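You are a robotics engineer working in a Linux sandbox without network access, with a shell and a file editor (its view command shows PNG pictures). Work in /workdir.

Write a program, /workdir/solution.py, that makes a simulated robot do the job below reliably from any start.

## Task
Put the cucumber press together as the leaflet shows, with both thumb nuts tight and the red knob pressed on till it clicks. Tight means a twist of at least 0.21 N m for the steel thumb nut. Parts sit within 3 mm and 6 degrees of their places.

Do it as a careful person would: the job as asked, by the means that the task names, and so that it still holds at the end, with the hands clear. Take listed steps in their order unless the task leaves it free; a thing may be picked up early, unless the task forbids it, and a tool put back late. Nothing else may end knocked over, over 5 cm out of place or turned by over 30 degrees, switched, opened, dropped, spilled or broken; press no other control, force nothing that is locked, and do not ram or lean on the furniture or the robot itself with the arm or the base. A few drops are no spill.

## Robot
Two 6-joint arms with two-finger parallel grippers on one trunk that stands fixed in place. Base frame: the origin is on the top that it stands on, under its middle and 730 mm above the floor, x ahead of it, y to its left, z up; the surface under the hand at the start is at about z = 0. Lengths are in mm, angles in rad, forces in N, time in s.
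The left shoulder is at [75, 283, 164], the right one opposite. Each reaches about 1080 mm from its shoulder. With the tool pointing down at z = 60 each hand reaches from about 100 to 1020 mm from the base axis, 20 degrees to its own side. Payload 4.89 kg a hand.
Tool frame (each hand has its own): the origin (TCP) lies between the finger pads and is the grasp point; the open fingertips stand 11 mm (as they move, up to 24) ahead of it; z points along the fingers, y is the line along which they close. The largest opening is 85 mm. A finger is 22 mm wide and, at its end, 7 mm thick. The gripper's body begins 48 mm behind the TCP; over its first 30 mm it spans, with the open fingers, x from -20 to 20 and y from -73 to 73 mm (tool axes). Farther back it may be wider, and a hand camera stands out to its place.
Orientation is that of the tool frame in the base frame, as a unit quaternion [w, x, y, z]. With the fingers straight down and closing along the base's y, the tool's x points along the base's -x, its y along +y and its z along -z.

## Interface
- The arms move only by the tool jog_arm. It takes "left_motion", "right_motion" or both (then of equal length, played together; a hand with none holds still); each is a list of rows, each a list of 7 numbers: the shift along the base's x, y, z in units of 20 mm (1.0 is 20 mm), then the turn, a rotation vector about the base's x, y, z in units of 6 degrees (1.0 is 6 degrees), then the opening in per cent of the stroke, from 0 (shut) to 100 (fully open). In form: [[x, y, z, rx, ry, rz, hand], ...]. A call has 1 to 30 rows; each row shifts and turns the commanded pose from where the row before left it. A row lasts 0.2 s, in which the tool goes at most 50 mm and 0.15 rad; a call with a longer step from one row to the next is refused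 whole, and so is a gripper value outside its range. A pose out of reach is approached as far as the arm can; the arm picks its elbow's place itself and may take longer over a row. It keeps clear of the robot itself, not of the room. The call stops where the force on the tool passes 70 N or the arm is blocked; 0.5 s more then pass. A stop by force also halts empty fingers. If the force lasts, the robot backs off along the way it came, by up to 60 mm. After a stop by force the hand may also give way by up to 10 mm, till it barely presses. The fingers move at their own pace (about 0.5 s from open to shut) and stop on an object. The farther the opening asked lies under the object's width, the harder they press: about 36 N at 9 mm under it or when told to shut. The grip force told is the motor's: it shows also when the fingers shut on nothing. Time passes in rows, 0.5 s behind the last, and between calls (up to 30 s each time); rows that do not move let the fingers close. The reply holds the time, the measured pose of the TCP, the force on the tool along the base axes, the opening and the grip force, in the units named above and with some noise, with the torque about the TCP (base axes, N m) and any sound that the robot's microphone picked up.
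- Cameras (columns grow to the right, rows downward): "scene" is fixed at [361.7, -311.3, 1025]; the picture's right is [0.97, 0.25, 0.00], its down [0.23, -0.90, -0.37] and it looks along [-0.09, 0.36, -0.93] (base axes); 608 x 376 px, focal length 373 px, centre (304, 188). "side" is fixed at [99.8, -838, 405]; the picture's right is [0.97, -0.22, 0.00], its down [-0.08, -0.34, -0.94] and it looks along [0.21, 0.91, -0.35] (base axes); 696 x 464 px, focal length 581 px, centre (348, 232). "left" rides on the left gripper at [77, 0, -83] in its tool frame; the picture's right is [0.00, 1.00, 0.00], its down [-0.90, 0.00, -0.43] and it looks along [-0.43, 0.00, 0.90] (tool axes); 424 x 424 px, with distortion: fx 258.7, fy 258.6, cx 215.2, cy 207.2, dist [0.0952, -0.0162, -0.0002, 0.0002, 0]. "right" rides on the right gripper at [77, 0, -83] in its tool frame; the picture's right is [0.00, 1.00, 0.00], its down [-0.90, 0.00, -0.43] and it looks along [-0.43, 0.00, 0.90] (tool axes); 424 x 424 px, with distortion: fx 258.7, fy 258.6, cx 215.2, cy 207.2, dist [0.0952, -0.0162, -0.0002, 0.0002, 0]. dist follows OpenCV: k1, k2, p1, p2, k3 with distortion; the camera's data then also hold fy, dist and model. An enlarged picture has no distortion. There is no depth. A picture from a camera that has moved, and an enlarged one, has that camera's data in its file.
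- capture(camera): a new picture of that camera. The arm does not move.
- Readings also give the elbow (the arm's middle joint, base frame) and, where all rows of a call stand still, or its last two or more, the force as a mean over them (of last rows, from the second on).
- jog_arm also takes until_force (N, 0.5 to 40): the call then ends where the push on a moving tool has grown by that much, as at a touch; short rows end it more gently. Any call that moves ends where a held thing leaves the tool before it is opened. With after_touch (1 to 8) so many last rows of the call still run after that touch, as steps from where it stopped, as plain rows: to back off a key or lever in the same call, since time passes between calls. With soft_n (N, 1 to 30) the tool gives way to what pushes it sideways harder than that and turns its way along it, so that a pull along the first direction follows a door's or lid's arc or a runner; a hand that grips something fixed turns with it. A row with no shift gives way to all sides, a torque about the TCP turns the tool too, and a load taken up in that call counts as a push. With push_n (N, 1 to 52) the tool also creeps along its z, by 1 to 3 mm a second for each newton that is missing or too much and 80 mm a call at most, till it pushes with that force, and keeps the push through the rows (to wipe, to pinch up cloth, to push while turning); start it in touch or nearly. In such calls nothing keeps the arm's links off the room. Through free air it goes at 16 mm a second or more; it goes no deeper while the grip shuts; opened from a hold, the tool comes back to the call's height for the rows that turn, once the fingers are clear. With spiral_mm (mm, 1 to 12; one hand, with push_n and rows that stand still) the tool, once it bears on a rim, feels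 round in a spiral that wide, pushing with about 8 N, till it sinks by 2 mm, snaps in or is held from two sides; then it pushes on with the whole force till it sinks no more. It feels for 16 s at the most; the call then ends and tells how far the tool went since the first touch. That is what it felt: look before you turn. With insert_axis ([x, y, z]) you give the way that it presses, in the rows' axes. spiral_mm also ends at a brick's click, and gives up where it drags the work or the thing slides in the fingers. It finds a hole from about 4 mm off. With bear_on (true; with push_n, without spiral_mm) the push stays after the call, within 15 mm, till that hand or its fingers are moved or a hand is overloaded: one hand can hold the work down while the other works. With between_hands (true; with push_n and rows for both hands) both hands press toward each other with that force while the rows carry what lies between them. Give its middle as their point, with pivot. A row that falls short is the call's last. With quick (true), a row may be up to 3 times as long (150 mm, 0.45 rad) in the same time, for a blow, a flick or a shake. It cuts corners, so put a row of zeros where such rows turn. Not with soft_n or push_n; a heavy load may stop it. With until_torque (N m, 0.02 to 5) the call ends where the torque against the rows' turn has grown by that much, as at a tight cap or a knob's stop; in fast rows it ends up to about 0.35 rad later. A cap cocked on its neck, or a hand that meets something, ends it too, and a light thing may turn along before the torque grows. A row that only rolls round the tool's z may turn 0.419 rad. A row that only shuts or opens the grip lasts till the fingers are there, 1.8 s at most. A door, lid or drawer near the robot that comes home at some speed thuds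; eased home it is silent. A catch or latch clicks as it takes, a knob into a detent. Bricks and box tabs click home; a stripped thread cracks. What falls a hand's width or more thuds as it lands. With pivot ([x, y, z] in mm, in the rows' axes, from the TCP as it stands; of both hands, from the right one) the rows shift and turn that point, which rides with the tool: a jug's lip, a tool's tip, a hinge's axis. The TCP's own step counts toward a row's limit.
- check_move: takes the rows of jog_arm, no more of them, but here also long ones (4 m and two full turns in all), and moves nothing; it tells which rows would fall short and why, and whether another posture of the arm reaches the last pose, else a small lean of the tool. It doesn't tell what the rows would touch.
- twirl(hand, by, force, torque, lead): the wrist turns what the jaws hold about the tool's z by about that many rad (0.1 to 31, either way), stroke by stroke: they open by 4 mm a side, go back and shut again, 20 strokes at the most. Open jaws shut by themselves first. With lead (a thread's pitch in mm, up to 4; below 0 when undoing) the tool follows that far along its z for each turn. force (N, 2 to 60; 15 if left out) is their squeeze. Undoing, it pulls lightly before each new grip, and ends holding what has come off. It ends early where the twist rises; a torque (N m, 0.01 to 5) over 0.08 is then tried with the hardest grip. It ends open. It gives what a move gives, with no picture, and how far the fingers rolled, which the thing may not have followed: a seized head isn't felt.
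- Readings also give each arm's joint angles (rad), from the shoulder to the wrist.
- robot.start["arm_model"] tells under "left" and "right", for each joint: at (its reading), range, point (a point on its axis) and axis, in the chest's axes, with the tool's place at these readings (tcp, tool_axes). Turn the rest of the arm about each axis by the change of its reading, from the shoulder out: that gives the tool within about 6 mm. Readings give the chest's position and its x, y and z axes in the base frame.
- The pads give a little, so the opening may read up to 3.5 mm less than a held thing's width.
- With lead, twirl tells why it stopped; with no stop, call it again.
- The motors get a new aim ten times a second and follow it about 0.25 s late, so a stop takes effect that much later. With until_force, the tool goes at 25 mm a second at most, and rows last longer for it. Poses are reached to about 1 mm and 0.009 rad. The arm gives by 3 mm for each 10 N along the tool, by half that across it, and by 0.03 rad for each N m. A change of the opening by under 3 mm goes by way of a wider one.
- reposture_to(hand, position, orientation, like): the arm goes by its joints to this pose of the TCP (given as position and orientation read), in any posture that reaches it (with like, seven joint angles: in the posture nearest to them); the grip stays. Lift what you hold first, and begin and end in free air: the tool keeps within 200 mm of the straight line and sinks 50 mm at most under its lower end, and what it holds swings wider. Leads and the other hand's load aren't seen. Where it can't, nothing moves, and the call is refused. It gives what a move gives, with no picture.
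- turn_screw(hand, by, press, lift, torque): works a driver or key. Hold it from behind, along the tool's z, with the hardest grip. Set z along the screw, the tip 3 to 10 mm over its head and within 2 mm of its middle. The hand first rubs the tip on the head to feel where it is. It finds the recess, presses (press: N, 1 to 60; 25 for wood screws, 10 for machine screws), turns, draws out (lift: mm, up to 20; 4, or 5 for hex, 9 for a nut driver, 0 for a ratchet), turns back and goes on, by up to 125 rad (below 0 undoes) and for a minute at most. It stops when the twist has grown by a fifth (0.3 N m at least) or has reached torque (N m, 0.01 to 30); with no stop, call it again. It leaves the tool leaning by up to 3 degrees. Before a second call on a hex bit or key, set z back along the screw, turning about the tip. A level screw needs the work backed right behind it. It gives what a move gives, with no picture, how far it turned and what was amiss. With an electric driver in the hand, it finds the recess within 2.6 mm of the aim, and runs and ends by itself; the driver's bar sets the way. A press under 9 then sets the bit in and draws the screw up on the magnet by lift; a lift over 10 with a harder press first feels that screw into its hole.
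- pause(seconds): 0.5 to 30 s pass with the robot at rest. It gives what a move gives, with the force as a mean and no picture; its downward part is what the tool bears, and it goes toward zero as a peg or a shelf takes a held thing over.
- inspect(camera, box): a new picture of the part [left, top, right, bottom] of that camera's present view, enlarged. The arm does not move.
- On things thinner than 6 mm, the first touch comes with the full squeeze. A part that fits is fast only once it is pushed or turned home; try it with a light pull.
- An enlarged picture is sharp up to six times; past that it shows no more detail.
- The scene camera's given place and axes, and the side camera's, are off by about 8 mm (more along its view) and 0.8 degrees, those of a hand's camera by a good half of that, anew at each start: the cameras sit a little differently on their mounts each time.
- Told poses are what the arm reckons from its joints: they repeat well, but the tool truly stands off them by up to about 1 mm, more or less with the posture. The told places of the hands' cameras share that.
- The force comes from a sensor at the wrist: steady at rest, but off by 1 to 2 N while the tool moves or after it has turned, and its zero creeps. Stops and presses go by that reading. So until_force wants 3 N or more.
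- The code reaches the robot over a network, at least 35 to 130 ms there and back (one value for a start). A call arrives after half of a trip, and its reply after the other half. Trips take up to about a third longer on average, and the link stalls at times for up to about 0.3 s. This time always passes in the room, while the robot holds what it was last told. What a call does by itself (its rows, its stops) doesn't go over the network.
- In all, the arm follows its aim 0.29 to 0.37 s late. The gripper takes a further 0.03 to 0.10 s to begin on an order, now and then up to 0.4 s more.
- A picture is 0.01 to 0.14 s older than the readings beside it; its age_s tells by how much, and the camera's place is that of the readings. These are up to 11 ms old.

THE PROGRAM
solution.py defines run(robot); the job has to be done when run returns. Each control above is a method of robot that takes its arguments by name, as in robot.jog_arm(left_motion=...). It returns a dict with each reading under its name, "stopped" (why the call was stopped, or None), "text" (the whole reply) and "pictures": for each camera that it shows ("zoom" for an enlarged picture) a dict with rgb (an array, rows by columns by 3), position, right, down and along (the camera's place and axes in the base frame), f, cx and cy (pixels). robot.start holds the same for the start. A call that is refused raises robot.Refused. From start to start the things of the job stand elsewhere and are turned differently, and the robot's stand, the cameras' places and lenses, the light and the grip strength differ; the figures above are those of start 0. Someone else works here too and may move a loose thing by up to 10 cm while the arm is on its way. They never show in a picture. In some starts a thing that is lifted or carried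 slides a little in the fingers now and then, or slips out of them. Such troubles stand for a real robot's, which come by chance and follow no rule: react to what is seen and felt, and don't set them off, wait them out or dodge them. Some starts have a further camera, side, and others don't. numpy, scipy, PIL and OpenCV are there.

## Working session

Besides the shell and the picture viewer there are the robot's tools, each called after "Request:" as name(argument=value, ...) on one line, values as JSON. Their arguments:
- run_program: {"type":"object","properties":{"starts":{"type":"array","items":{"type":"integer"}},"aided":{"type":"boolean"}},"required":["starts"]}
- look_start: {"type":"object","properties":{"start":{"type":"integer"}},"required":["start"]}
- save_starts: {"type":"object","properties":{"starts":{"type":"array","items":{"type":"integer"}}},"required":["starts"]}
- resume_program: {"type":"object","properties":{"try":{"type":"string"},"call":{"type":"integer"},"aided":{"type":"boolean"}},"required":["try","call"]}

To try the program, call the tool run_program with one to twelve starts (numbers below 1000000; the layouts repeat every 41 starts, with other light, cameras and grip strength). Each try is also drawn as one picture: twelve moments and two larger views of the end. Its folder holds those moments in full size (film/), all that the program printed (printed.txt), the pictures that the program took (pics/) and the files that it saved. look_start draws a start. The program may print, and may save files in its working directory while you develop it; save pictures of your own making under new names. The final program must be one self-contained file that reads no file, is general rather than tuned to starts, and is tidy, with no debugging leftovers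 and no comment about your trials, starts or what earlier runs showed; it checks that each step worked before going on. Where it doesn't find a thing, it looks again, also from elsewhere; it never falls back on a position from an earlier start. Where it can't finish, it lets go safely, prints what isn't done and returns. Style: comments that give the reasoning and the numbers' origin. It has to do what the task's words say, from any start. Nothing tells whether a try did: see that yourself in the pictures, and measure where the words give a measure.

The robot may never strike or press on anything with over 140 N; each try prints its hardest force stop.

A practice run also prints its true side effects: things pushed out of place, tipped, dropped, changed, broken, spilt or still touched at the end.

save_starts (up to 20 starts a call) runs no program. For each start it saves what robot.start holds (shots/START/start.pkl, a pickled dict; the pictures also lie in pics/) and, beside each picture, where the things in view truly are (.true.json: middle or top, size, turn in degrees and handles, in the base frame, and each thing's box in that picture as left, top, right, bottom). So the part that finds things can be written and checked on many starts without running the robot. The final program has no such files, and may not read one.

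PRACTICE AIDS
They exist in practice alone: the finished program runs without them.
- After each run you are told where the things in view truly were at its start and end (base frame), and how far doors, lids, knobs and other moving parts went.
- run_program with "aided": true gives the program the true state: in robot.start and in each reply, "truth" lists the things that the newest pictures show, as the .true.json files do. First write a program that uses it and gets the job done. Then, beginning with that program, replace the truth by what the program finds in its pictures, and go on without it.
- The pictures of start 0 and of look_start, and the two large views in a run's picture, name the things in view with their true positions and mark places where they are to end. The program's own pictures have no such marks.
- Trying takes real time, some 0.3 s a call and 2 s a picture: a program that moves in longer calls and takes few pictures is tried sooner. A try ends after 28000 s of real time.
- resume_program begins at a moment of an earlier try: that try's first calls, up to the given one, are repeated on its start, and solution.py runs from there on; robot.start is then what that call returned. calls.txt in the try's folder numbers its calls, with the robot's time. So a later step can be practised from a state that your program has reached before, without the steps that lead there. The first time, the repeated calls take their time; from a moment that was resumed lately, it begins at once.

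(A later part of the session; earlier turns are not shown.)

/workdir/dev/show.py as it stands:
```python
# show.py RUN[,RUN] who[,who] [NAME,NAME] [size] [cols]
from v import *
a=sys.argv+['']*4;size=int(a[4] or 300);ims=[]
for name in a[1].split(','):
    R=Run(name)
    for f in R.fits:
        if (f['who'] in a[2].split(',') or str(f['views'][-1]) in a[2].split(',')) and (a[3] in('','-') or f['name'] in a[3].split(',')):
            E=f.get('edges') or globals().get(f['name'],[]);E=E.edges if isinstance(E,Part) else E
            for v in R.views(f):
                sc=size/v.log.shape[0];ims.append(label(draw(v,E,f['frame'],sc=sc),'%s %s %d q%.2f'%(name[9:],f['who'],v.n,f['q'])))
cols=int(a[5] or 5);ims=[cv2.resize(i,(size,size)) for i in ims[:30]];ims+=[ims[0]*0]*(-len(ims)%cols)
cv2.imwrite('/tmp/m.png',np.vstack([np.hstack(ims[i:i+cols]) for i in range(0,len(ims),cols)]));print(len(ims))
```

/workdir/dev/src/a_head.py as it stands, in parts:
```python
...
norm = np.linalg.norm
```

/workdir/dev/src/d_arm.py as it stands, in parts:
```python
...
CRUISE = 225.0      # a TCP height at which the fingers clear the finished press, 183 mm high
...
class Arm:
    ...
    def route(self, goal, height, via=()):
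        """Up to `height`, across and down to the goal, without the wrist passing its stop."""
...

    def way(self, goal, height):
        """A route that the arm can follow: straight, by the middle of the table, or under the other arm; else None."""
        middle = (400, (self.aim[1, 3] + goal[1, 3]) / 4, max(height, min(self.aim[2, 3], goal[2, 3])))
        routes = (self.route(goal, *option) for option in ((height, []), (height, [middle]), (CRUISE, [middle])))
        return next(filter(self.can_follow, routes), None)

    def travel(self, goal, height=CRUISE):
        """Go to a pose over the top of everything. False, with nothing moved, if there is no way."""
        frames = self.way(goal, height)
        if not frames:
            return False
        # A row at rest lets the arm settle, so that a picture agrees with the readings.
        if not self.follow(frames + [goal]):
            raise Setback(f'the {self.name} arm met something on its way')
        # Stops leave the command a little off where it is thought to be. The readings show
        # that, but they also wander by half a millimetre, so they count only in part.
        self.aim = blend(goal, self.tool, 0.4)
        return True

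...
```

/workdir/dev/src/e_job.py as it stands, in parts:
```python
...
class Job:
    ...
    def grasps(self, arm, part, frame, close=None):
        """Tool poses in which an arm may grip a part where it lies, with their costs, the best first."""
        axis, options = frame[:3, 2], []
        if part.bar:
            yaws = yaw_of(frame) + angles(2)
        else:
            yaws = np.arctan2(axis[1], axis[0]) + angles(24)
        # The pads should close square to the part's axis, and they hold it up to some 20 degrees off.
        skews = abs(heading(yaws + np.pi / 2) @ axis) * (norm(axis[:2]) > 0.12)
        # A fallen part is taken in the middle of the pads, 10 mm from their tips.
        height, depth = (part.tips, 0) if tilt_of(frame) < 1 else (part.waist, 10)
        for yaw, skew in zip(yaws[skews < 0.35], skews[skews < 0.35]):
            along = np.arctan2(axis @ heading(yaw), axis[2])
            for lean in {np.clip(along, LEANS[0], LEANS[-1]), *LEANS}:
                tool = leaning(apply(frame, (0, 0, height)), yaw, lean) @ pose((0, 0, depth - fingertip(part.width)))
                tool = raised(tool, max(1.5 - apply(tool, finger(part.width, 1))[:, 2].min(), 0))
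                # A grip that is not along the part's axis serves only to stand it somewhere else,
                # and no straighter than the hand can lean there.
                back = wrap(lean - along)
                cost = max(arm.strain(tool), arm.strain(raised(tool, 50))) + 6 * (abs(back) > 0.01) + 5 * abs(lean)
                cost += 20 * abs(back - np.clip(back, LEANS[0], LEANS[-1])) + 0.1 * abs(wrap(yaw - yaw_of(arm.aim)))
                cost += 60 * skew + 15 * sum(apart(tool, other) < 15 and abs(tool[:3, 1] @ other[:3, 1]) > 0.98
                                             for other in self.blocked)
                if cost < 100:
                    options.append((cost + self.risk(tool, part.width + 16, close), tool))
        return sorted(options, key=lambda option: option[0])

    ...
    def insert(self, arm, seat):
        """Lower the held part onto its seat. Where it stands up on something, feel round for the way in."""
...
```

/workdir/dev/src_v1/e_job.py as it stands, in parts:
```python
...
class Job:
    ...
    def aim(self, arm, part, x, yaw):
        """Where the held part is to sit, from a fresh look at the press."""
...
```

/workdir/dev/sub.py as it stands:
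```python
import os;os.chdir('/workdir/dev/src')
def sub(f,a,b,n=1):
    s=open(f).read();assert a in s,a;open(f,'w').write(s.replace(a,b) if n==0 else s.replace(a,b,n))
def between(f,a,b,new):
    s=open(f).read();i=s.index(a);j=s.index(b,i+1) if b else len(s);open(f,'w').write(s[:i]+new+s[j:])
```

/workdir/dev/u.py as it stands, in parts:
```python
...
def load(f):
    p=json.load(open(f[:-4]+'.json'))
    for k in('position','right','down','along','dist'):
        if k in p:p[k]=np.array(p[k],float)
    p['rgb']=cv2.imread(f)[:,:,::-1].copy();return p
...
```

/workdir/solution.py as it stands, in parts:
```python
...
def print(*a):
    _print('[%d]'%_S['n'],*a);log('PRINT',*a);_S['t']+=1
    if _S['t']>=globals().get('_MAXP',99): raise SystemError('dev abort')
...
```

```bash
cd /workdir/dev; python3 - <<'E'
import sys;sys.path.insert(0,'/workdir/dev')
from sub import *
J='e_job.py';A='d_arm.py'
sub(J,"* (norm(axis[:2]) > 0.12)","* (norm(axis[:2]) > 0.12 and not part.bar)")
between(A,"    def way(self","    def travel",'''    def way(self, goal, height):
        """A route to a pose that the arm can follow, straight or by the middle of the table; else None."""
        middle = (400, (self.aim[1, 3] + goal[1, 3]) / 4, max(height, min(self.aim[2, 3], goal[2, 3])))
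        # Where the other arm is overhead, an empty hand may stay lower.
        options = [(height, []), (height, [middle])] + [(CRUISE, [middle])] * (height > CRUISE and not self.part)
        return next(filter(self.can_follow, (self.route(goal, *option) for option in options)), None)

''')
E
cd /workdir; python3 dev/build.py dev/wrap.py dev/sab.py
```

```text
1425 lines
```

Request:
run_program(starts=[24,31,32,33], aided=true)

```text
start 24: the program ran to its end; ended at 1991 s after 1450 calls; force stops 0; side effects: cp barrel was dropped, not set down; cp shelf was dropped, not set down; cp plunger was dropped, not set down; cp yoke was dropped, not set down; picture: runs/025_start24/film.png
truly, at the start (base frame, mm): press base middle [294.0, -121.0, 76.0], turned -98.0 degrees; juice cup middle [172.0, -63.0, 13.0], turned 68.0 degrees; press shelf middle [299.0, 177.0, 15.0], turned 4.0 degrees; strainer funnel middle [236.0, 49.0, 16.0], turned 62.0 degrees; press barrel middle [219.0, -278.0, 30.0], turned -59.0 degrees; press plunger middle [471.0, -320.0, 47.0], turned -38.0 degrees; press yoke middle [293.0, 260.0, 17.0], turned 4.0 degrees; steel thumb nut middle [399.0, -348.0, 8.0], turned 52.0 degrees; steel thumb nut middle [395.0, -188.0, 8.0], turned -112.0 degrees; palm knob middle [409.0, -56.0, 13.0], turned -75.0 degrees; cucumber press leaflet middle [569.0, -25.0, 133.0], turned -85.0 degrees; cell cap middle [465.0, -565.0, 13.0], turned -90.0 degrees; strainer rest middle [365.0, 70.0, 9.0], turned -90.0 degrees; cell cap middle [390.0, -565.0, 13.0], turned -90.0 degrees; bar rest middle [296.0, 215.0, 6.0], turned 4.0 degrees
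truly, at the end (base frame, mm): press base middle [294.0, -121.0, 76.0], turned -98.0 degrees; juice cup middle [294.0, -122.0, 25.0], turned -74.0 degrees; press shelf middle [294.0, -121.0, 55.0], turned 82.0 degrees; strainer funnel middle [294.0, -121.0, 58.0], turned -37.0 degrees; press barrel middle [295.0, -122.0, 98.0], turned 105.0 degrees; press plunger middle [295.0, -122.0, 121.0], turned 34.0 degrees; press yoke middle [272.0, 46.0, 17.0], turned 82.0 degrees; steel thumb nut middle [399.0, -348.0, 8.0], turned 52.0 degrees; steel thumb nut middle [395.0, -188.0, 8.0], turned -112.0 degrees; palm knob middle [409.0, -56.0, 13.0], turned -75.0 degrees; cucumber press leaflet middle [569.0, -25.0, 133.0], turned -85.0 degrees; strainer rest middle [365.0, 70.0, 9.0], turned -90.0 degrees; round cell middle [320.0, -565.0, 25.0], turned -90.0 degrees
[110] DROP cup. [198] DROP shelf. [286] ARM left wrist leant on something, up to 30 N [287] ARM left wrist leant on something, up to 37 N [288] ARM left wrist leant on something, up to 37 N [288] DROP strainer. [332] strainer UP. [429] DROP barrel. [518] DROP plunger. [559] plunger UP. [650] DROP yoke. [751] yoke LOST. [855] yoke LOST. [904] yoke LOST. [1011] yoke LOST. [1103] yoke LOST. [1158] yoke LOST. [1257] yoke LOST. [1403] yoke LOST. [1450] yoke LOST. [1450] Not done: yoke, nut, nut, knob END

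start 31: the program ran to its end; ended at 934 s after 669 calls; force stops 0; side effects: cp shelf was dropped, not set down; picture: runs/025_start31/film.png
truly, at the start (base frame, mm): press base middle [345.0, -18.0, 76.0], turned 174.0 degrees; juice cup middle [161.0, -94.0, 13.0], turned 144.0 degrees; press shelf middle [400.0, 245.0, 15.0], turned 31.0 degrees; strainer funnel middle [281.0, -150.0, 16.0], turned -139.0 degrees; press barrel middle [440.0, -141.0, 30.0], turned 76.0 degrees; press plunger middle [355.0, -272.0, 47.0], turned 118.0 degrees; press yoke middle [358.0, 316.0, 17.0], turned 31.0 degrees; steel thumb nut middle [175.0, -190.0, 8.0], turned -148.0 degrees; steel thumb nut middle [113.0, -251.0, 8.0], turned -172.0 degrees; palm knob middle [374.0, -346.0, 13.0], turned -7.0 degrees; cucumber press leaflet middle [604.0, 55.0, 133.0], turned -88.0 degrees; bar rest middle [381.0, 278.0, 6.0], turned 31.0 degrees; strainer rest middle [365.0, 120.0, 9.0], turned -90.0 degrees
truly, at the end (base frame, mm): press base middle [345.0, -17.0, 76.0], turned 175.0 degrees; juice cup middle [346.0, -17.0, 25.0], turned 88.0 degrees; press shelf middle [327.0, -91.0, 12.0], turned -48.0 degrees; strainer funnel middle [266.0, -150.0, 17.0], turned -150.0 degrees; press barrel middle [440.0, -141.0, 30.0], turned 76.0 degrees; press plunger middle [355.0, -272.0, 47.0], turned 118.0 degrees; press yoke middle [358.0, 316.0, 17.0], turned 31.0 degrees; steel thumb nut middle [175.0, -190.0, 8.0], turned -148.0 degrees; steel thumb nut middle [113.0, -251.0, 8.0], turned -172.0 degrees; palm knob middle [374.0, -346.0, 13.0], turned -7.0 degrees; strainer rest middle [366.0, 122.0, 9.0], turned -92.0 degrees; cucumber press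 leaflet middle [604.0, 55.0, 133.0], turned -88.0 degrees
[127] DROP cup. [165] ARM right forearm leant on something, up to 103 N [165] fingers met something beside cup. [204] ARM right forearm leant on something, up to 20 N [205] ARM right forearm leant on something, up to 44 N [206] ARM right forearm leant on something, up to 44 N [208] ARM right forearm leant on something, up to 25 N [208] cup UP. [300] DROP shelf. [348] shelf slipped. [398] shelf UP. [456] shelf slipped. [493] fingers met something beside shelf. [528] fingers met something beside shelf. [563] fingers met something beside shelf. [597] fingers met something beside shelf. [632] fingers met something beside shelf. [668] fingers met something beside shelf. [669] Not done: shelf, strainer, barrel, plunger, yoke, nut, nut, knob END

start 32: the program ran to its end; ended at 2140 s after 2006 calls; force stops 0; side effects: cp nut1 was dropped, not set down; cp nut0 was dropped, not set down; cp shelf was dropped, not set down; cp barrel was dropped, not set down; cp plunger was dropped, not set down; cp yoke was dropped, not set down; picture: runs/025_start32/film.png
truly, at the start (base frame, mm): press base middle [232.0, -99.0, 76.0], turned 2.0 degrees; juice cup middle [248.0, 63.0, 13.0], turned 59.0 degrees; press shelf middle [403.0, 187.0, 15.0], turned -28.0 degrees; strainer funnel middle [416.0, -46.0, 16.0], turned 11.0 degrees; press barrel middle [382.0, -173.0, 30.0], turned 162.0 degrees; press plunger middle [229.0, -317.0, 47.0], turned 46.0 degrees; press yoke middle [442.0, 261.0, 17.0], turned -28.0 degrees; steel thumb nut middle [288.0, -228.0, 8.0], turned 150.0 degrees; steel thumb nut middle [451.0, -336.0, 8.0], turned -155.0 degrees; palm knob middle [257.0, -396.0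, 13.0], turned 99.0 degrees; cucumber press leaflet middle [614.0, -128.0, 133.0], turned -88.0 degrees; bar rest middle [421.0, 221.0, 6.0], turned -28.0 degrees; strainer rest middle [365.0, 70.0, 9.0], turned -90.0 degrees; cell cap middle [465.0, -565.0, 13.0], turned -90.0 degrees
truly, at the end (base frame, mm): press base middle [231.0, -100.0, 76.0], turned 1.0 degrees; juice cup middle [232.0, -99.0, 25.0], turned 133.0 degrees; press shelf middle [230.0, -100.0, 55.0], turned 1.0 degrees; strainer funnel middle [231.0, -101.0, 58.0], turned -82.0 degrees; press barrel middle [231.0, -100.0, 98.0], turned 178.0 degrees; press plunger middle [231.0, -100.0, 121.0], turned -27.0 degrees; press yoke middle [231.0, -100.0, 134.0], turned 1.0 degrees; steel thumb nut middle [291.0, -98.0, 147.0], turned -175.0 degrees; steel thumb nut middle [171.0, -101.0, 147.0], turned -172.0 degrees; palm knob middle [231.0, -100.0, 170.0], turned -99.0 degrees; strainer rest middle [365.0, 70.0, 9.0], turned -90.0 degrees; cucumber press leaflet middle [617.0, -131.0, 133.0], turned -88.0 degrees
[107] DROP cup. [191] DROP shelf. [280] DROP strainer. [320] strainer UP. [413] DROP barrel. [453] barrel UP. [544] ARM left wrist leant on something, up to 6 N [546] DROP plunger. [589] plunger UP. [691] DROP yoke. [783] DROP nut. [823] nut UP. [985] base is not to be seen. [1138] base is not to be seen. [1291] base is not to be seen. [1444] base is not to be seen. [1594] base is not to be seen. [1769] DROP nut. [1938] DROP knob. END

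start 33: the program ran to its end; ended at 1909 s after 1271 calls; force stops 0; side effects: cp shelf was dropped, not set down; cp nut0 was dropped, not set down; cp plunger was dropped, not set down; cp yoke was dropped, not set down; cp nut1 was dropped, not set down; cp barrel was dropped, not set down; picture: runs/025_start33/film.png
truly, at the start (base frame, mm): press base middle [372.0, -76.0, 76.0], turned -155.0 degrees; juice cup middle [237.0, 80.0, 13.0], turned 45.0 degrees; press shelf middle [413.0, 162.0, 15.0], turned -9.0 degrees; strainer funnel middle [174.0, -84.0, 16.0], turned -159.0 degrees; press barrel middle [128.0, -224.0, 30.0], turned 41.0 degrees; press plunger middle [423.0, -221.0, 47.0], turned -7.0 degrees; press yoke middle [426.0, 244.0, 17.0], turned -9.0 degrees; steel thumb nut middle [346.0, -349.0, 8.0], turned 98.0 degrees; steel thumb nut middle [441.0, -293.0, 8.0], turned 177.0 degrees; palm knob middle [358.0, -421.0, 13.0], turned 89.0 degrees; cucumber press leaflet middle [606.0, -161.0, 133.0], turned -85.0 degrees; bar rest middle [419.0, 199.0, 6.0], turned -9.0 degrees; strainer rest middle [365.0, 70.0, 9.0], turned -90.0 degrees; cell cap middle [465.0, -565.0, 13.0], turned -90.0 degrees; cell cap middle [390.0, -565.0, 13.0], turned -90.0 degrees; round cell middle [320.0, -565.0, 25.0], turned -90.0 degrees
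truly, at the end (base frame, mm): press base middle [372.0, -77.0, 76.0], turned -156.0 degrees; juice cup middle [373.0, -76.0, 25.0], turned -159.0 degrees; press shelf middle [372.0, -77.0, 55.0], turned 24.0 degrees; strainer funnel middle [372.0, -76.0, 58.0], turned -25.0 degrees; press barrel middle [373.0, -76.0, 98.0], turned -18.0 degrees; press plunger middle [372.0, -76.0, 121.0], turned -83.0 degrees; press yoke middle [372.0, -77.0, 134.0], turned -156.0 degrees; steel thumb nut middle [317.0, -101.0, 147.0], turned 173.0 degrees; steel thumb nut middle [427.0, -52.0, 147.0], turned -31.0 degrees; palm knob middle [372.0, -76.0, 170.0], turned 49.0 degrees; strainer rest middle [365.0, 70.0, 9.0], turned -90.0 degrees; cucumber press leaflet middle [623.0, -159.0, 133.0], turned -89.0 degrees; bar rest middle [441.0, 192.0, 6.0], turned -21.0 degrees
[107] DROP cup. [146] cup UP. [248] DROP shelf. [336] DROP strainer. [376] strainer UP. [467] DROP barrel. [551] DROP plunger. [635] DROP yoke. [728] DROP nut. [769] nut UP. [945] DROP nut. [985] nut UP. [989] ARM right forearm leant on something, up to 5 N [990] ARM right forearm leant on something, up to 6 N [1031] nut UP. [1204] DROP knob. END
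```

```bash
cd /workdir; dev/L 025_start31 158 166 330 | grep -v check; dev/L 025_start31 200 206 250 | grep -v check; echo; dev/L 025_start33 984 990 300| grep -v check; echo; dev/L 025_start31 444 456 200 | grep -v check;  dev/L 025_start31 485 493 200 | grep -v check; echo; dev/L 025_start32 855 985 200 | grep -v check | head -30;  dev/L 025_start32 855 985 300 | grep check | head -2
```

```text
158 194s r travel<look_over<locate n7 [101.0,322.1,295.4] F [0.2,0.2,-0.4] M [-0.01,0.04,-0.03] w 85.1 0.0 
 RECOG juice cup [159,153] [ 72. 252.] tilt 180 q1.00 [ 70.9 251.9 13.2] TRUE juice cup [71.0,252.0,13.0] tilt 180
163 202s r travel<pick<persist n20 [75.7,247.2,60.1] F [-1.7,2.3,-3.1] M [-0.01,0.09,0.03] w 72.5 0.0 
 FIT pick CUP [164] q1.00 [ 71.1 251.7 0.2] d [ 0.2 -0.2 0. ] [0. 0. 0.] ERR [ 0.1 -0.3 0.2] tilt 180/0.0
 GRASP juice cup right lean -0.72 roll 1.25
165 204s r move<grab<grab<pick n8 [72.5,251.8,72.7] F [0.0,0.0,-0.2] M [0.05,0.02,-0.03] w 72.5 0.1 the right forearm leant on something,up to 103 N 4 the arm was blocked (forearm on something outside); the commanded pose is now the measured one
PRINT Setback: the fingers met something beside the juice cup.
166 207s r move<withdraw<persist n9 [72.6,251.6,295.2] F [0.5,0.0,-0.1] M [0.04,0.06,-0.01] w 72.5 0.1 
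201 252s r travel<pick<persist n22 [76.5,248.6,60.0] F [0.0,0.0,0.1] M [0.03,-0.03,-0.02] w 72.5 0.0 
 FIT pick CUP [202] q1.00 [ 70.4 252.1 -0. ] d [-0.5 -0.1 0. ] [0. 0. 0.] ERR [-0.6 0.1 -0. ] tilt 180/0.0
 GRASP juice cup right lean -0.72 roll 1.53
203 254s r move<grab<grab<pick n8 [76.7,249.0,28.6] F [-0.2,0.0,0.1] M [-0.01,0.01,0.01] w 72.5 0.0 
204 256s r move<grab<grab<pick n3 [77.3,250.2,26.5] F [0.0,-0.5,-0.4] M [0.08,0.02,-0.04] w 72.5 0.1 the right forearm leant on something,up to 20 N
205 257s r open_to<grab<grab<pick n1 [78.2,251.6,28.3] F [-1.1,-0.6,0.1] M [0.06,-0.13,-0.13] w 60.5 0.2 the right forearm leant on something,up to 44 N
206 258s r open_to<grab<grab<pick n1 [77.4,250.3,28.2] F [0.5,0.7,2.8] M [0.02,0.0,0.01] w 55.7 28.9 the right forearm leant on something,up to 44 N
 FIT grab CUP [207] q0.35 [ 71.7 253.6 26.4] d [-0. -0. -0.5] [-0. 0. -0.] ERR [ 0.7 -1.3 0.4] tilt 180/179.4

985 1474s r move<pick<persist n3 [134.3,-153.9,53.5] F [-0.4,-0.1,-1.2] M [0.03,-0.01,-0.06] w 29.0 38.6 
PRINT Setback: the thumb nut has to be stood up and gripped anew.
988 1483s r travel<set_down<withdraw<persist n30 [282.7,146.0,225.2] F [2.6,3.3,-3.8] M [-0.58,0.58,0.31] w 29.0 38.6 
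989 1486s r travel<set_down<withdraw<persist n12 [299.2,179.5,54.8] F [3.0,3.9,-3.8] M [-0.41,0.63,0.6] w 29.0 38.9 the right forearm leant on something,up to 5 N
990 1492s r move<set_down<withdraw<persist n26 [299.2,179.7,20.1] F [0.1,0.5,2.0] M [-0.01,-0.01,0.04] w 29.0 38.7 the right forearm leant on something,up to 6 N 26 TOUCH

444 597s l move<grab<grab<pick n3 [251.9,-269.2,20.4] F [0.2,0.5,0.0] M [-0.05,0.05,-0.02] w 72.0 0.1 
445 598s l open_to<grab<grab<pick n1 [251.9,-269.1,21.5] F [-0.1,0.5,-0.2] M [-0.07,0.0,-0.02] w 60.0 0.0 
446 600s l open_to<grab<grab<pick n1 [251.8,-269.1,21.6] F [-0.5,-0.3,-0.1] M [-0.01,-0.1,-0.01] w 55.9 28.9 
 FIT grab SHELF [447] q0.99 [ 251.2 -268.3 0.5] d [-0.6 -0.2 0.2] [ 0. -0.2 -0.2] ERR [-0.8 -0.3 0.5] tilt 0/0.2
448 601s l move<pick<persist n2 [251.6,-268.7,37.6] F [0.2,0.5,-1.5] M [-0.07,0.0,-0.03] w 55.9 28.3 
451 606s l travel<look_over<find_base n19 [336.2,-106.4,294.2] F [0.7,0.1,-1.8] M [-0.04,0.08,-0.04] w 55.9 28.9 
 FIT find_base BASE [452] q1.00 [344.9 -17.6 0. ] d [-0.5 -0.4 0. ] [0. 0. 0.] ERR [-0.1 -0.6 0.5] tilt 0/0.0
 FIT sight STUDS [453,454] q0.94 [345. -17.7 0.1] d [-0. 0.1 0.1] [ 0. 0. -0.1] ERR [-0. -0.7 0.6] tilt 0/0.0
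456 609s l travel<place<place n17 [338.9,-78.1,272.5] F [0.4,0.8,-1.2] M [-0.12,0.06,-0.03] w 0.0 22.9 heard: thud 7 the held thing left the tool; the commanded pose is now the measured one
PRINT Setback: the shelf slipped out of the hand.
486 654s r travel<look_over<locate n7 [417.0,-110.7,294.6] F [0.6,-0.3,-0.2] M [0.08,0.09,-0.01] w 85.1 0.1 
 RECOG shelf [487,484] [ 340. -111.] tilt 7 q0.95 [326.8 -91.6 11.6] TRUE press shelf [327.0,-91.0,12.0] tilt 173
491 661s r travel<pick<persist n20 [339.3,-103.6,53.4] F [1.6,-5.4,3.9] M [0.01,-0.17,-0.42] w 72.0 0.0 
 FIT pick SHELF [492] q0.91 [326.6 -90.5 8.7] d [ 0.8 -0.4 -0. ] [ 0. -0. 0.] ERR [-0.4 0.2 -0.3] tilt 173/6.8
 GRASP shelf right lean 1.12 roll -0.89
493 663s r move<grab<grab<pick n8 [338.9,-103.7,41.6] F [-0.2,-0.4,0.0] M [0.03,0.0,-0.08] w 72.0 0.1 6 TOUCH
PRINT Setback: the fingers met something beside the shelf.

 SEARCH base [936] [] 0.8s
 SEARCH base [985] [] 0.6s
PRINT Setback: the base is not to be seen.
855 check r can_follow<way<travel<look_over right hand would fall short: row 1,2,3,4,5,6,7,8 (row 1: the arm would meet the robot's body; short by 40.0 mm and 0.0 rad; another posture of the arm reaches the last pose)
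856 check r can_follow<way<travel<look_over right hand would fall short: row 1,2,3,4 (row 1: the arm would meet the robot's body; short by 40.0 mm and 0.0 rad; another posture of the arm reaches the last pose)
```

```bash
cd /workdir/dev; python3 show.py 025_start31 recog SHELF 300 6; python3 - <<'E'
import cv2
im=cv2.imread('/tmp/m.png');cv2.imwrite('/tmp/m.png',im[:600])
E
```

```text
24
```

View /tmp/m.png

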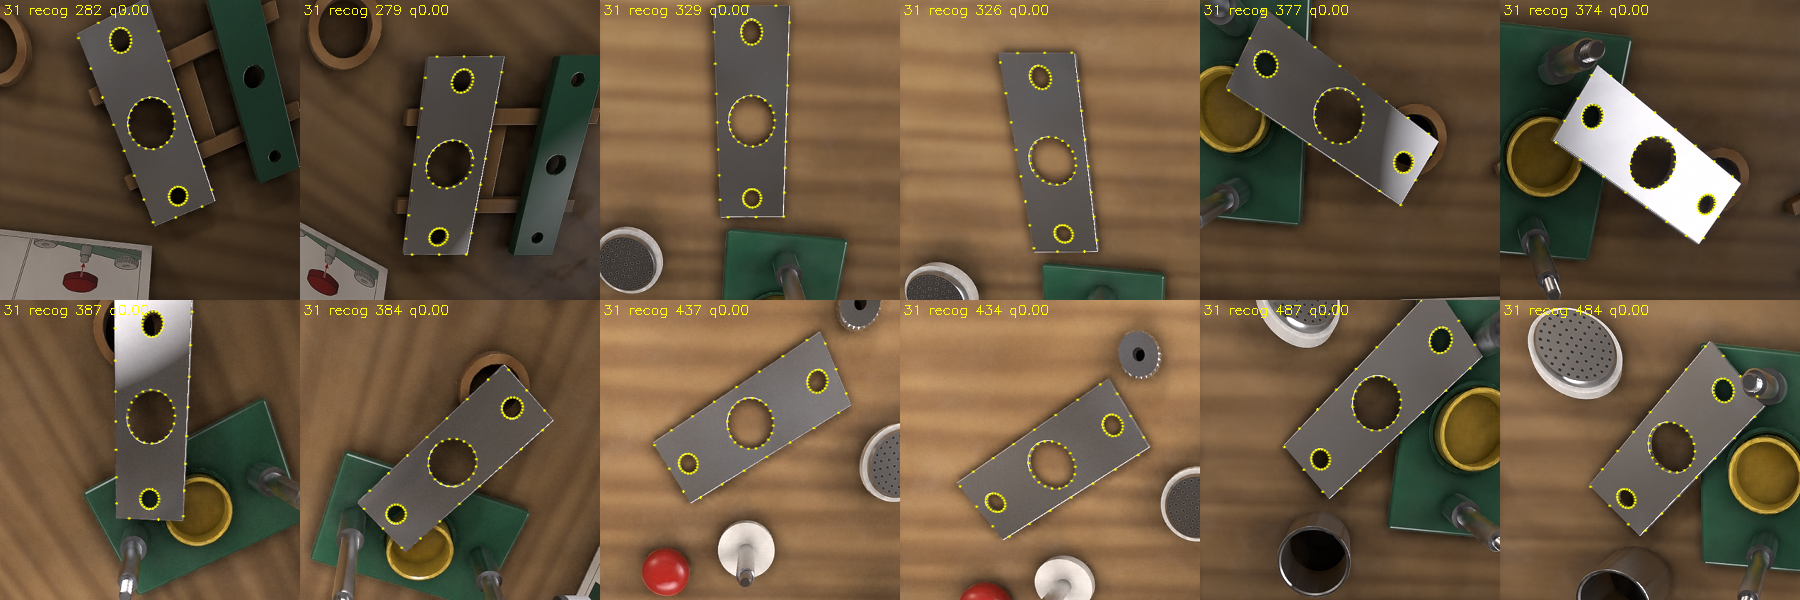

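```bash
cd /workdir; cat > dev/peek.py <<'E'
import numpy as np,cv2
def run(robot):
    ims=[]
    for c in ('scene','side'):
        try: r=robot.capture(camera=c);im=r['pictures'][c]['rgb'];ims.append(cv2.resize(im[:,:,::-1],(900,560)))
        except Exception: pass
    cv2.imwrite('peek.png',np.hstack(ims));r=robot.start
    for h in('right','left'): print(h,r[h+'_position'],r[h+'_joint angles'],r[h+'_elbow'])
E
cp dev/peek.py solution.py; dev/L 025_start32 815 856 200 | grep -v check | tail -14; python3 - <<'E'
import pickle,numpy as np
s=pickle.load(open('/workdir/shots/0/start.pkl','rb'));m=s['arm_model']['right']
for k in m: print(k,np.round(m[k],2).tolist())
E
```

```text
 GRASP thumb nut right lean -0.50 roll -2.57
818 1251s r move<grab<grab<pick n10 [367.5,-277.0,32.9] F [-0.1,0.1,0.3] M [0.03,-0.01,0.02] w 46.5 0.0 
819 1253s r move<grab<grab<pick n3 [367.8,-277.1,28.1] F [0.0,0.4,-0.4] M [-0.07,0.01,0.01] w 46.5 0.1 
820 1254s r open_to<grab<grab<pick n1 [367.8,-277.2,28.1] F [-0.1,0.6,-0.2] M [-0.09,0.01,0.02] w 34.4 0.0 
821 1255s r open_to<grab<grab<pick n1 [367.9,-277.2,28.2] F [0.2,-0.1,-0.4] M [-0.07,0.0,0.01] w 29.7 37.9 
 FIT grab NUT [822] q0.91 [ 356.8 -288. 15.3] d [ 0. -0.2 0.2] [-0. 0. 0.] ERR [-0.5 -0.3 0.3] tilt 90/90.1
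823 1257s r move<pick<persist n5 [367.6,-277.0,68.5] F [0.0,0.2,-1.0] M [-0.05,0.01,-0.02] w 29.7 37.7 
PRINT Setback: the thumb nut has to be stood up and gripped anew.
828 1266s r travel<set_down<withdraw<persist n30 [201.1,-246.9,168.6] F [1.3,0.0,-3.7] M [0.16,0.39,0.07] w 29.7 37.6 
829 1268s r travel<set_down<withdraw<persist n5 [201.4,-247.1,55.6] F [1.9,0.5,-3.5] M [0.14,0.42,0.15] w 29.7 37.2 
830 1274s r move<set_down<withdraw<persist n26 [201.3,-247.0,21.0] F [-0.1,0.1,0.2] M [0.02,0.03,0.01] w 29.7 37.7 26 TOUCH
831 1275s r open_to<let_go<set_down<withdraw<persist n1 [201.3,-247.0,20.9] F [-0.5,0.0,-0.2] M [0.01,-0.01,-0.03] w 42.3 0.1 
832 1277s r move<let_go<set_down<withdraw n3 [201.3,-246.9,52.0] F [0.0,-0.1,-0.7] M [0.03,0.07,-0.03] w 42.3 0.2 
833 1278s r move<withdraw<persist n10 [201.2,-246.8,135.8] F [-0.9,-0.6,-0.8] M [0.1,0.05,-0.14] w 42.3 0.0 right hand out of reach,approached as far as the arm can: row 4 (row 4: the arm would meet t
at [0.14, 0.1, 0.0, 1.53, 1.63, 1.57, 0.14]
range [[-2.97, 2.97], [-1.66, 1.95], [0.0, 0.0], [0.03, 2.86], [-1.15, 4.76], [-2.97, 2.97], [-3.05, 3.05]]
point [[60.0, -420.0, 0.0], [40.8, -283.3, 0.0], [40.8, -283.3, 0.0], [100.8, -407.2, 422.9], [488.4, -352.8, 401.0], [470.8, -227.1, 401.0], [569.8, -213.3, 301.0]]
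axis [[0.0, 0.0, 1.0], [-0.14, 0.99, 0.0], [0.0, 0.0, 0.0], [-0.14, 0.99, 0.0], [0.14, -0.99, 0.0], [-0.99, -0.14, 0.0], [-0.0, -0.0, -1.0]]Traceback (most recent call last):
  File "<stdin>", line 3, in <module>
    return _wrapfunc(a, 'round', decimals=decimals, out=out)
    return _wrapit(obj, method, *args, **kwds)
    result = getattr(arr, method)(*args, **kwds)
numpy._core._exceptions._UFuncOutputCastingError: Cannot cast ufunc 'multiply' output from dtype('float64') to dtype('bool') with casting rule 'same_kind'
```

Request:
resume_program(try="025_start31", call=205)

```text
start 31: the program ran to its end; ended at 257 s after 2 calls; force stops 0; side effects: cp base is still touched; picture: runs/026_start31/film.png
truly, at the start (base frame, mm): press base middle [345.0, -18.0, 76.0], turned 174.0 degrees; juice cup middle [161.0, -94.0, 13.0], turned 144.0 degrees; press shelf middle [400.0, 245.0, 15.0], turned 31.0 degrees; strainer funnel middle [281.0, -150.0, 16.0], turned -139.0 degrees; press barrel middle [440.0, -141.0, 30.0], turned 76.0 degrees; press plunger middle [355.0, -272.0, 47.0], turned 118.0 degrees; press yoke middle [358.0, 316.0, 17.0], turned 31.0 degrees; steel thumb nut middle [175.0, -190.0, 8.0], turned -148.0 degrees; steel thumb nut middle [113.0, -251.0, 8.0], turned -172.0 degrees; palm knob middle [374.0, -346.0, 13.0], turned -7.0 degrees; cucumber press leaflet middle [604.0, 55.0, 133.0], turned -88.0 degrees; bar rest middle [381.0, 278.0, 6.0], turned 31.0 degrees; strainer rest middle [365.0, 120.0, 9.0], turned -90.0 degrees
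truly, at the end (base frame, mm): 
right [78.4, 251.5, 28.3] [1.093, 0.621, 0.0, 1.838, 2.517, 0.855, -1.501] [168.0, -197.1, 509.1]
left [119.7, 130.5, 693.4] [0.895, -0.049, 0.0, 0.534, 0.489, 1.571, -0.106] [42.1, 432.0, 589.1]
```

View /workdir/runs/026_start31/peek.png

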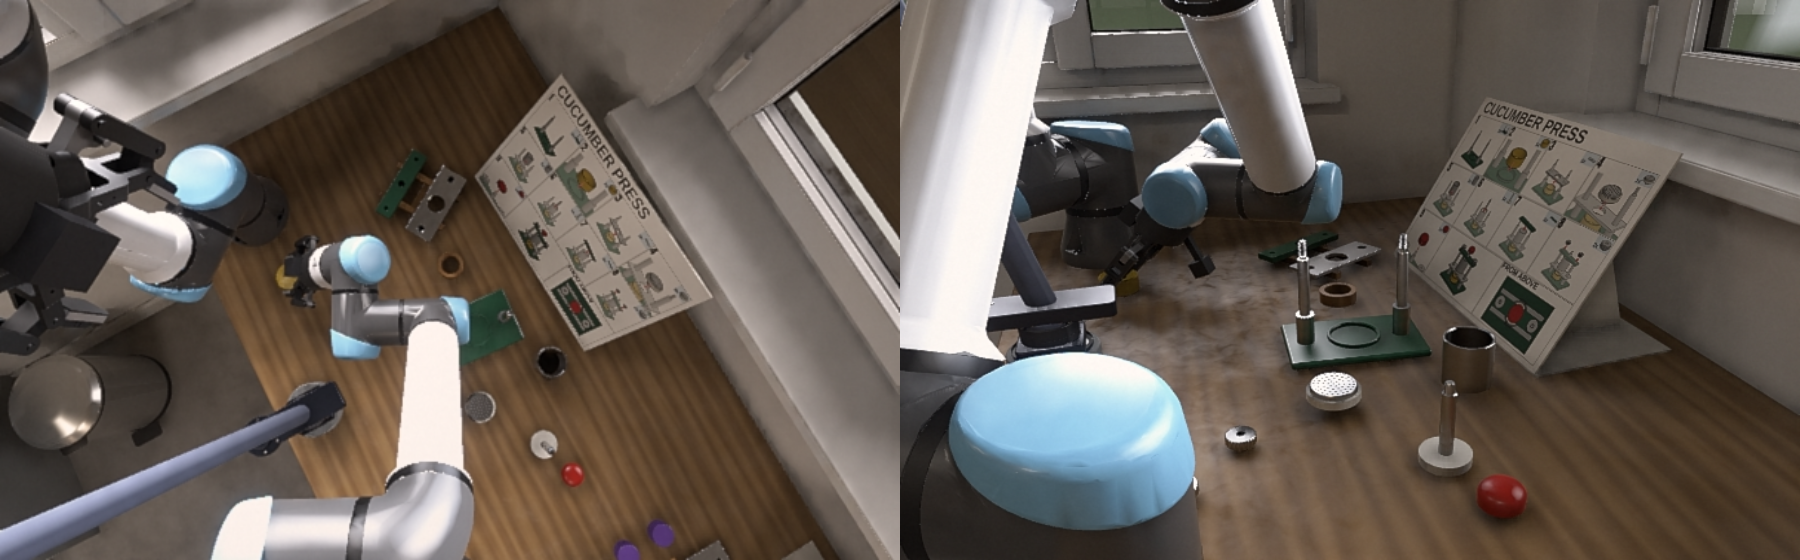

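```bash
cd /workdir/dev; cat tr.py; python3 - <<'E'
import pickle
for run in ('025_start33','025_start32'):
    S=pickle.load(open('/workdir/runs/%s/rec.pkl'%run,'rb'));last={}
    for n,T in sorted(S['truth'].items()):
        for t in T or []:
            if 'leaflet' in t['name'] or 'bar rest' in t['name']:
                if last.get(t['name'],(0,t['centre']))[1]!=t['centre']: print(run,last[t['name']],n,t['name'],t['centre'])
                last[t['name']]=(n,t['centre'])
E
```

```text
import pickle,sys
S=pickle.load(open('/workdir/runs/%s/rec.pkl'%sys.argv[1],'rb'));last={}
for n,T in S['truth'].items():
    if not int(sys.argv[3])<=n<=int(sys.argv[4]):continue
    for t in T or []:
        if t['name'].split()[-1] in sys.argv[2]:
            k=(t['centre'],t['yaw'],t['tilt'],t['foot_top_z'])
            if k not in last.setdefault(t['name'],[]): print(n,t['name'],*k);last[t['name']].append(k)
025_start33 (971, [606.0, -161.0, 133.0]) 996 cucumber press leaflet [623.0, -159.0, 133.0]
025_start33 (1168, [419.0, 199.0, 6.0]) 1217 bar rest [441.0, 192.0, 6.0]
025_start32 (179, [421.0, 221.0, 6.0]) 184 bar rest [422.0, 223.0, 6.0]
025_start32 (402, [422.0, 223.0, 6.0]) 426 bar rest [424.0, 220.0, 6.0]
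025_start32 (529, [614.0, -128.0, 133.0]) 564 cucumber press leaflet [617.0, -131.0, 133.0]
```

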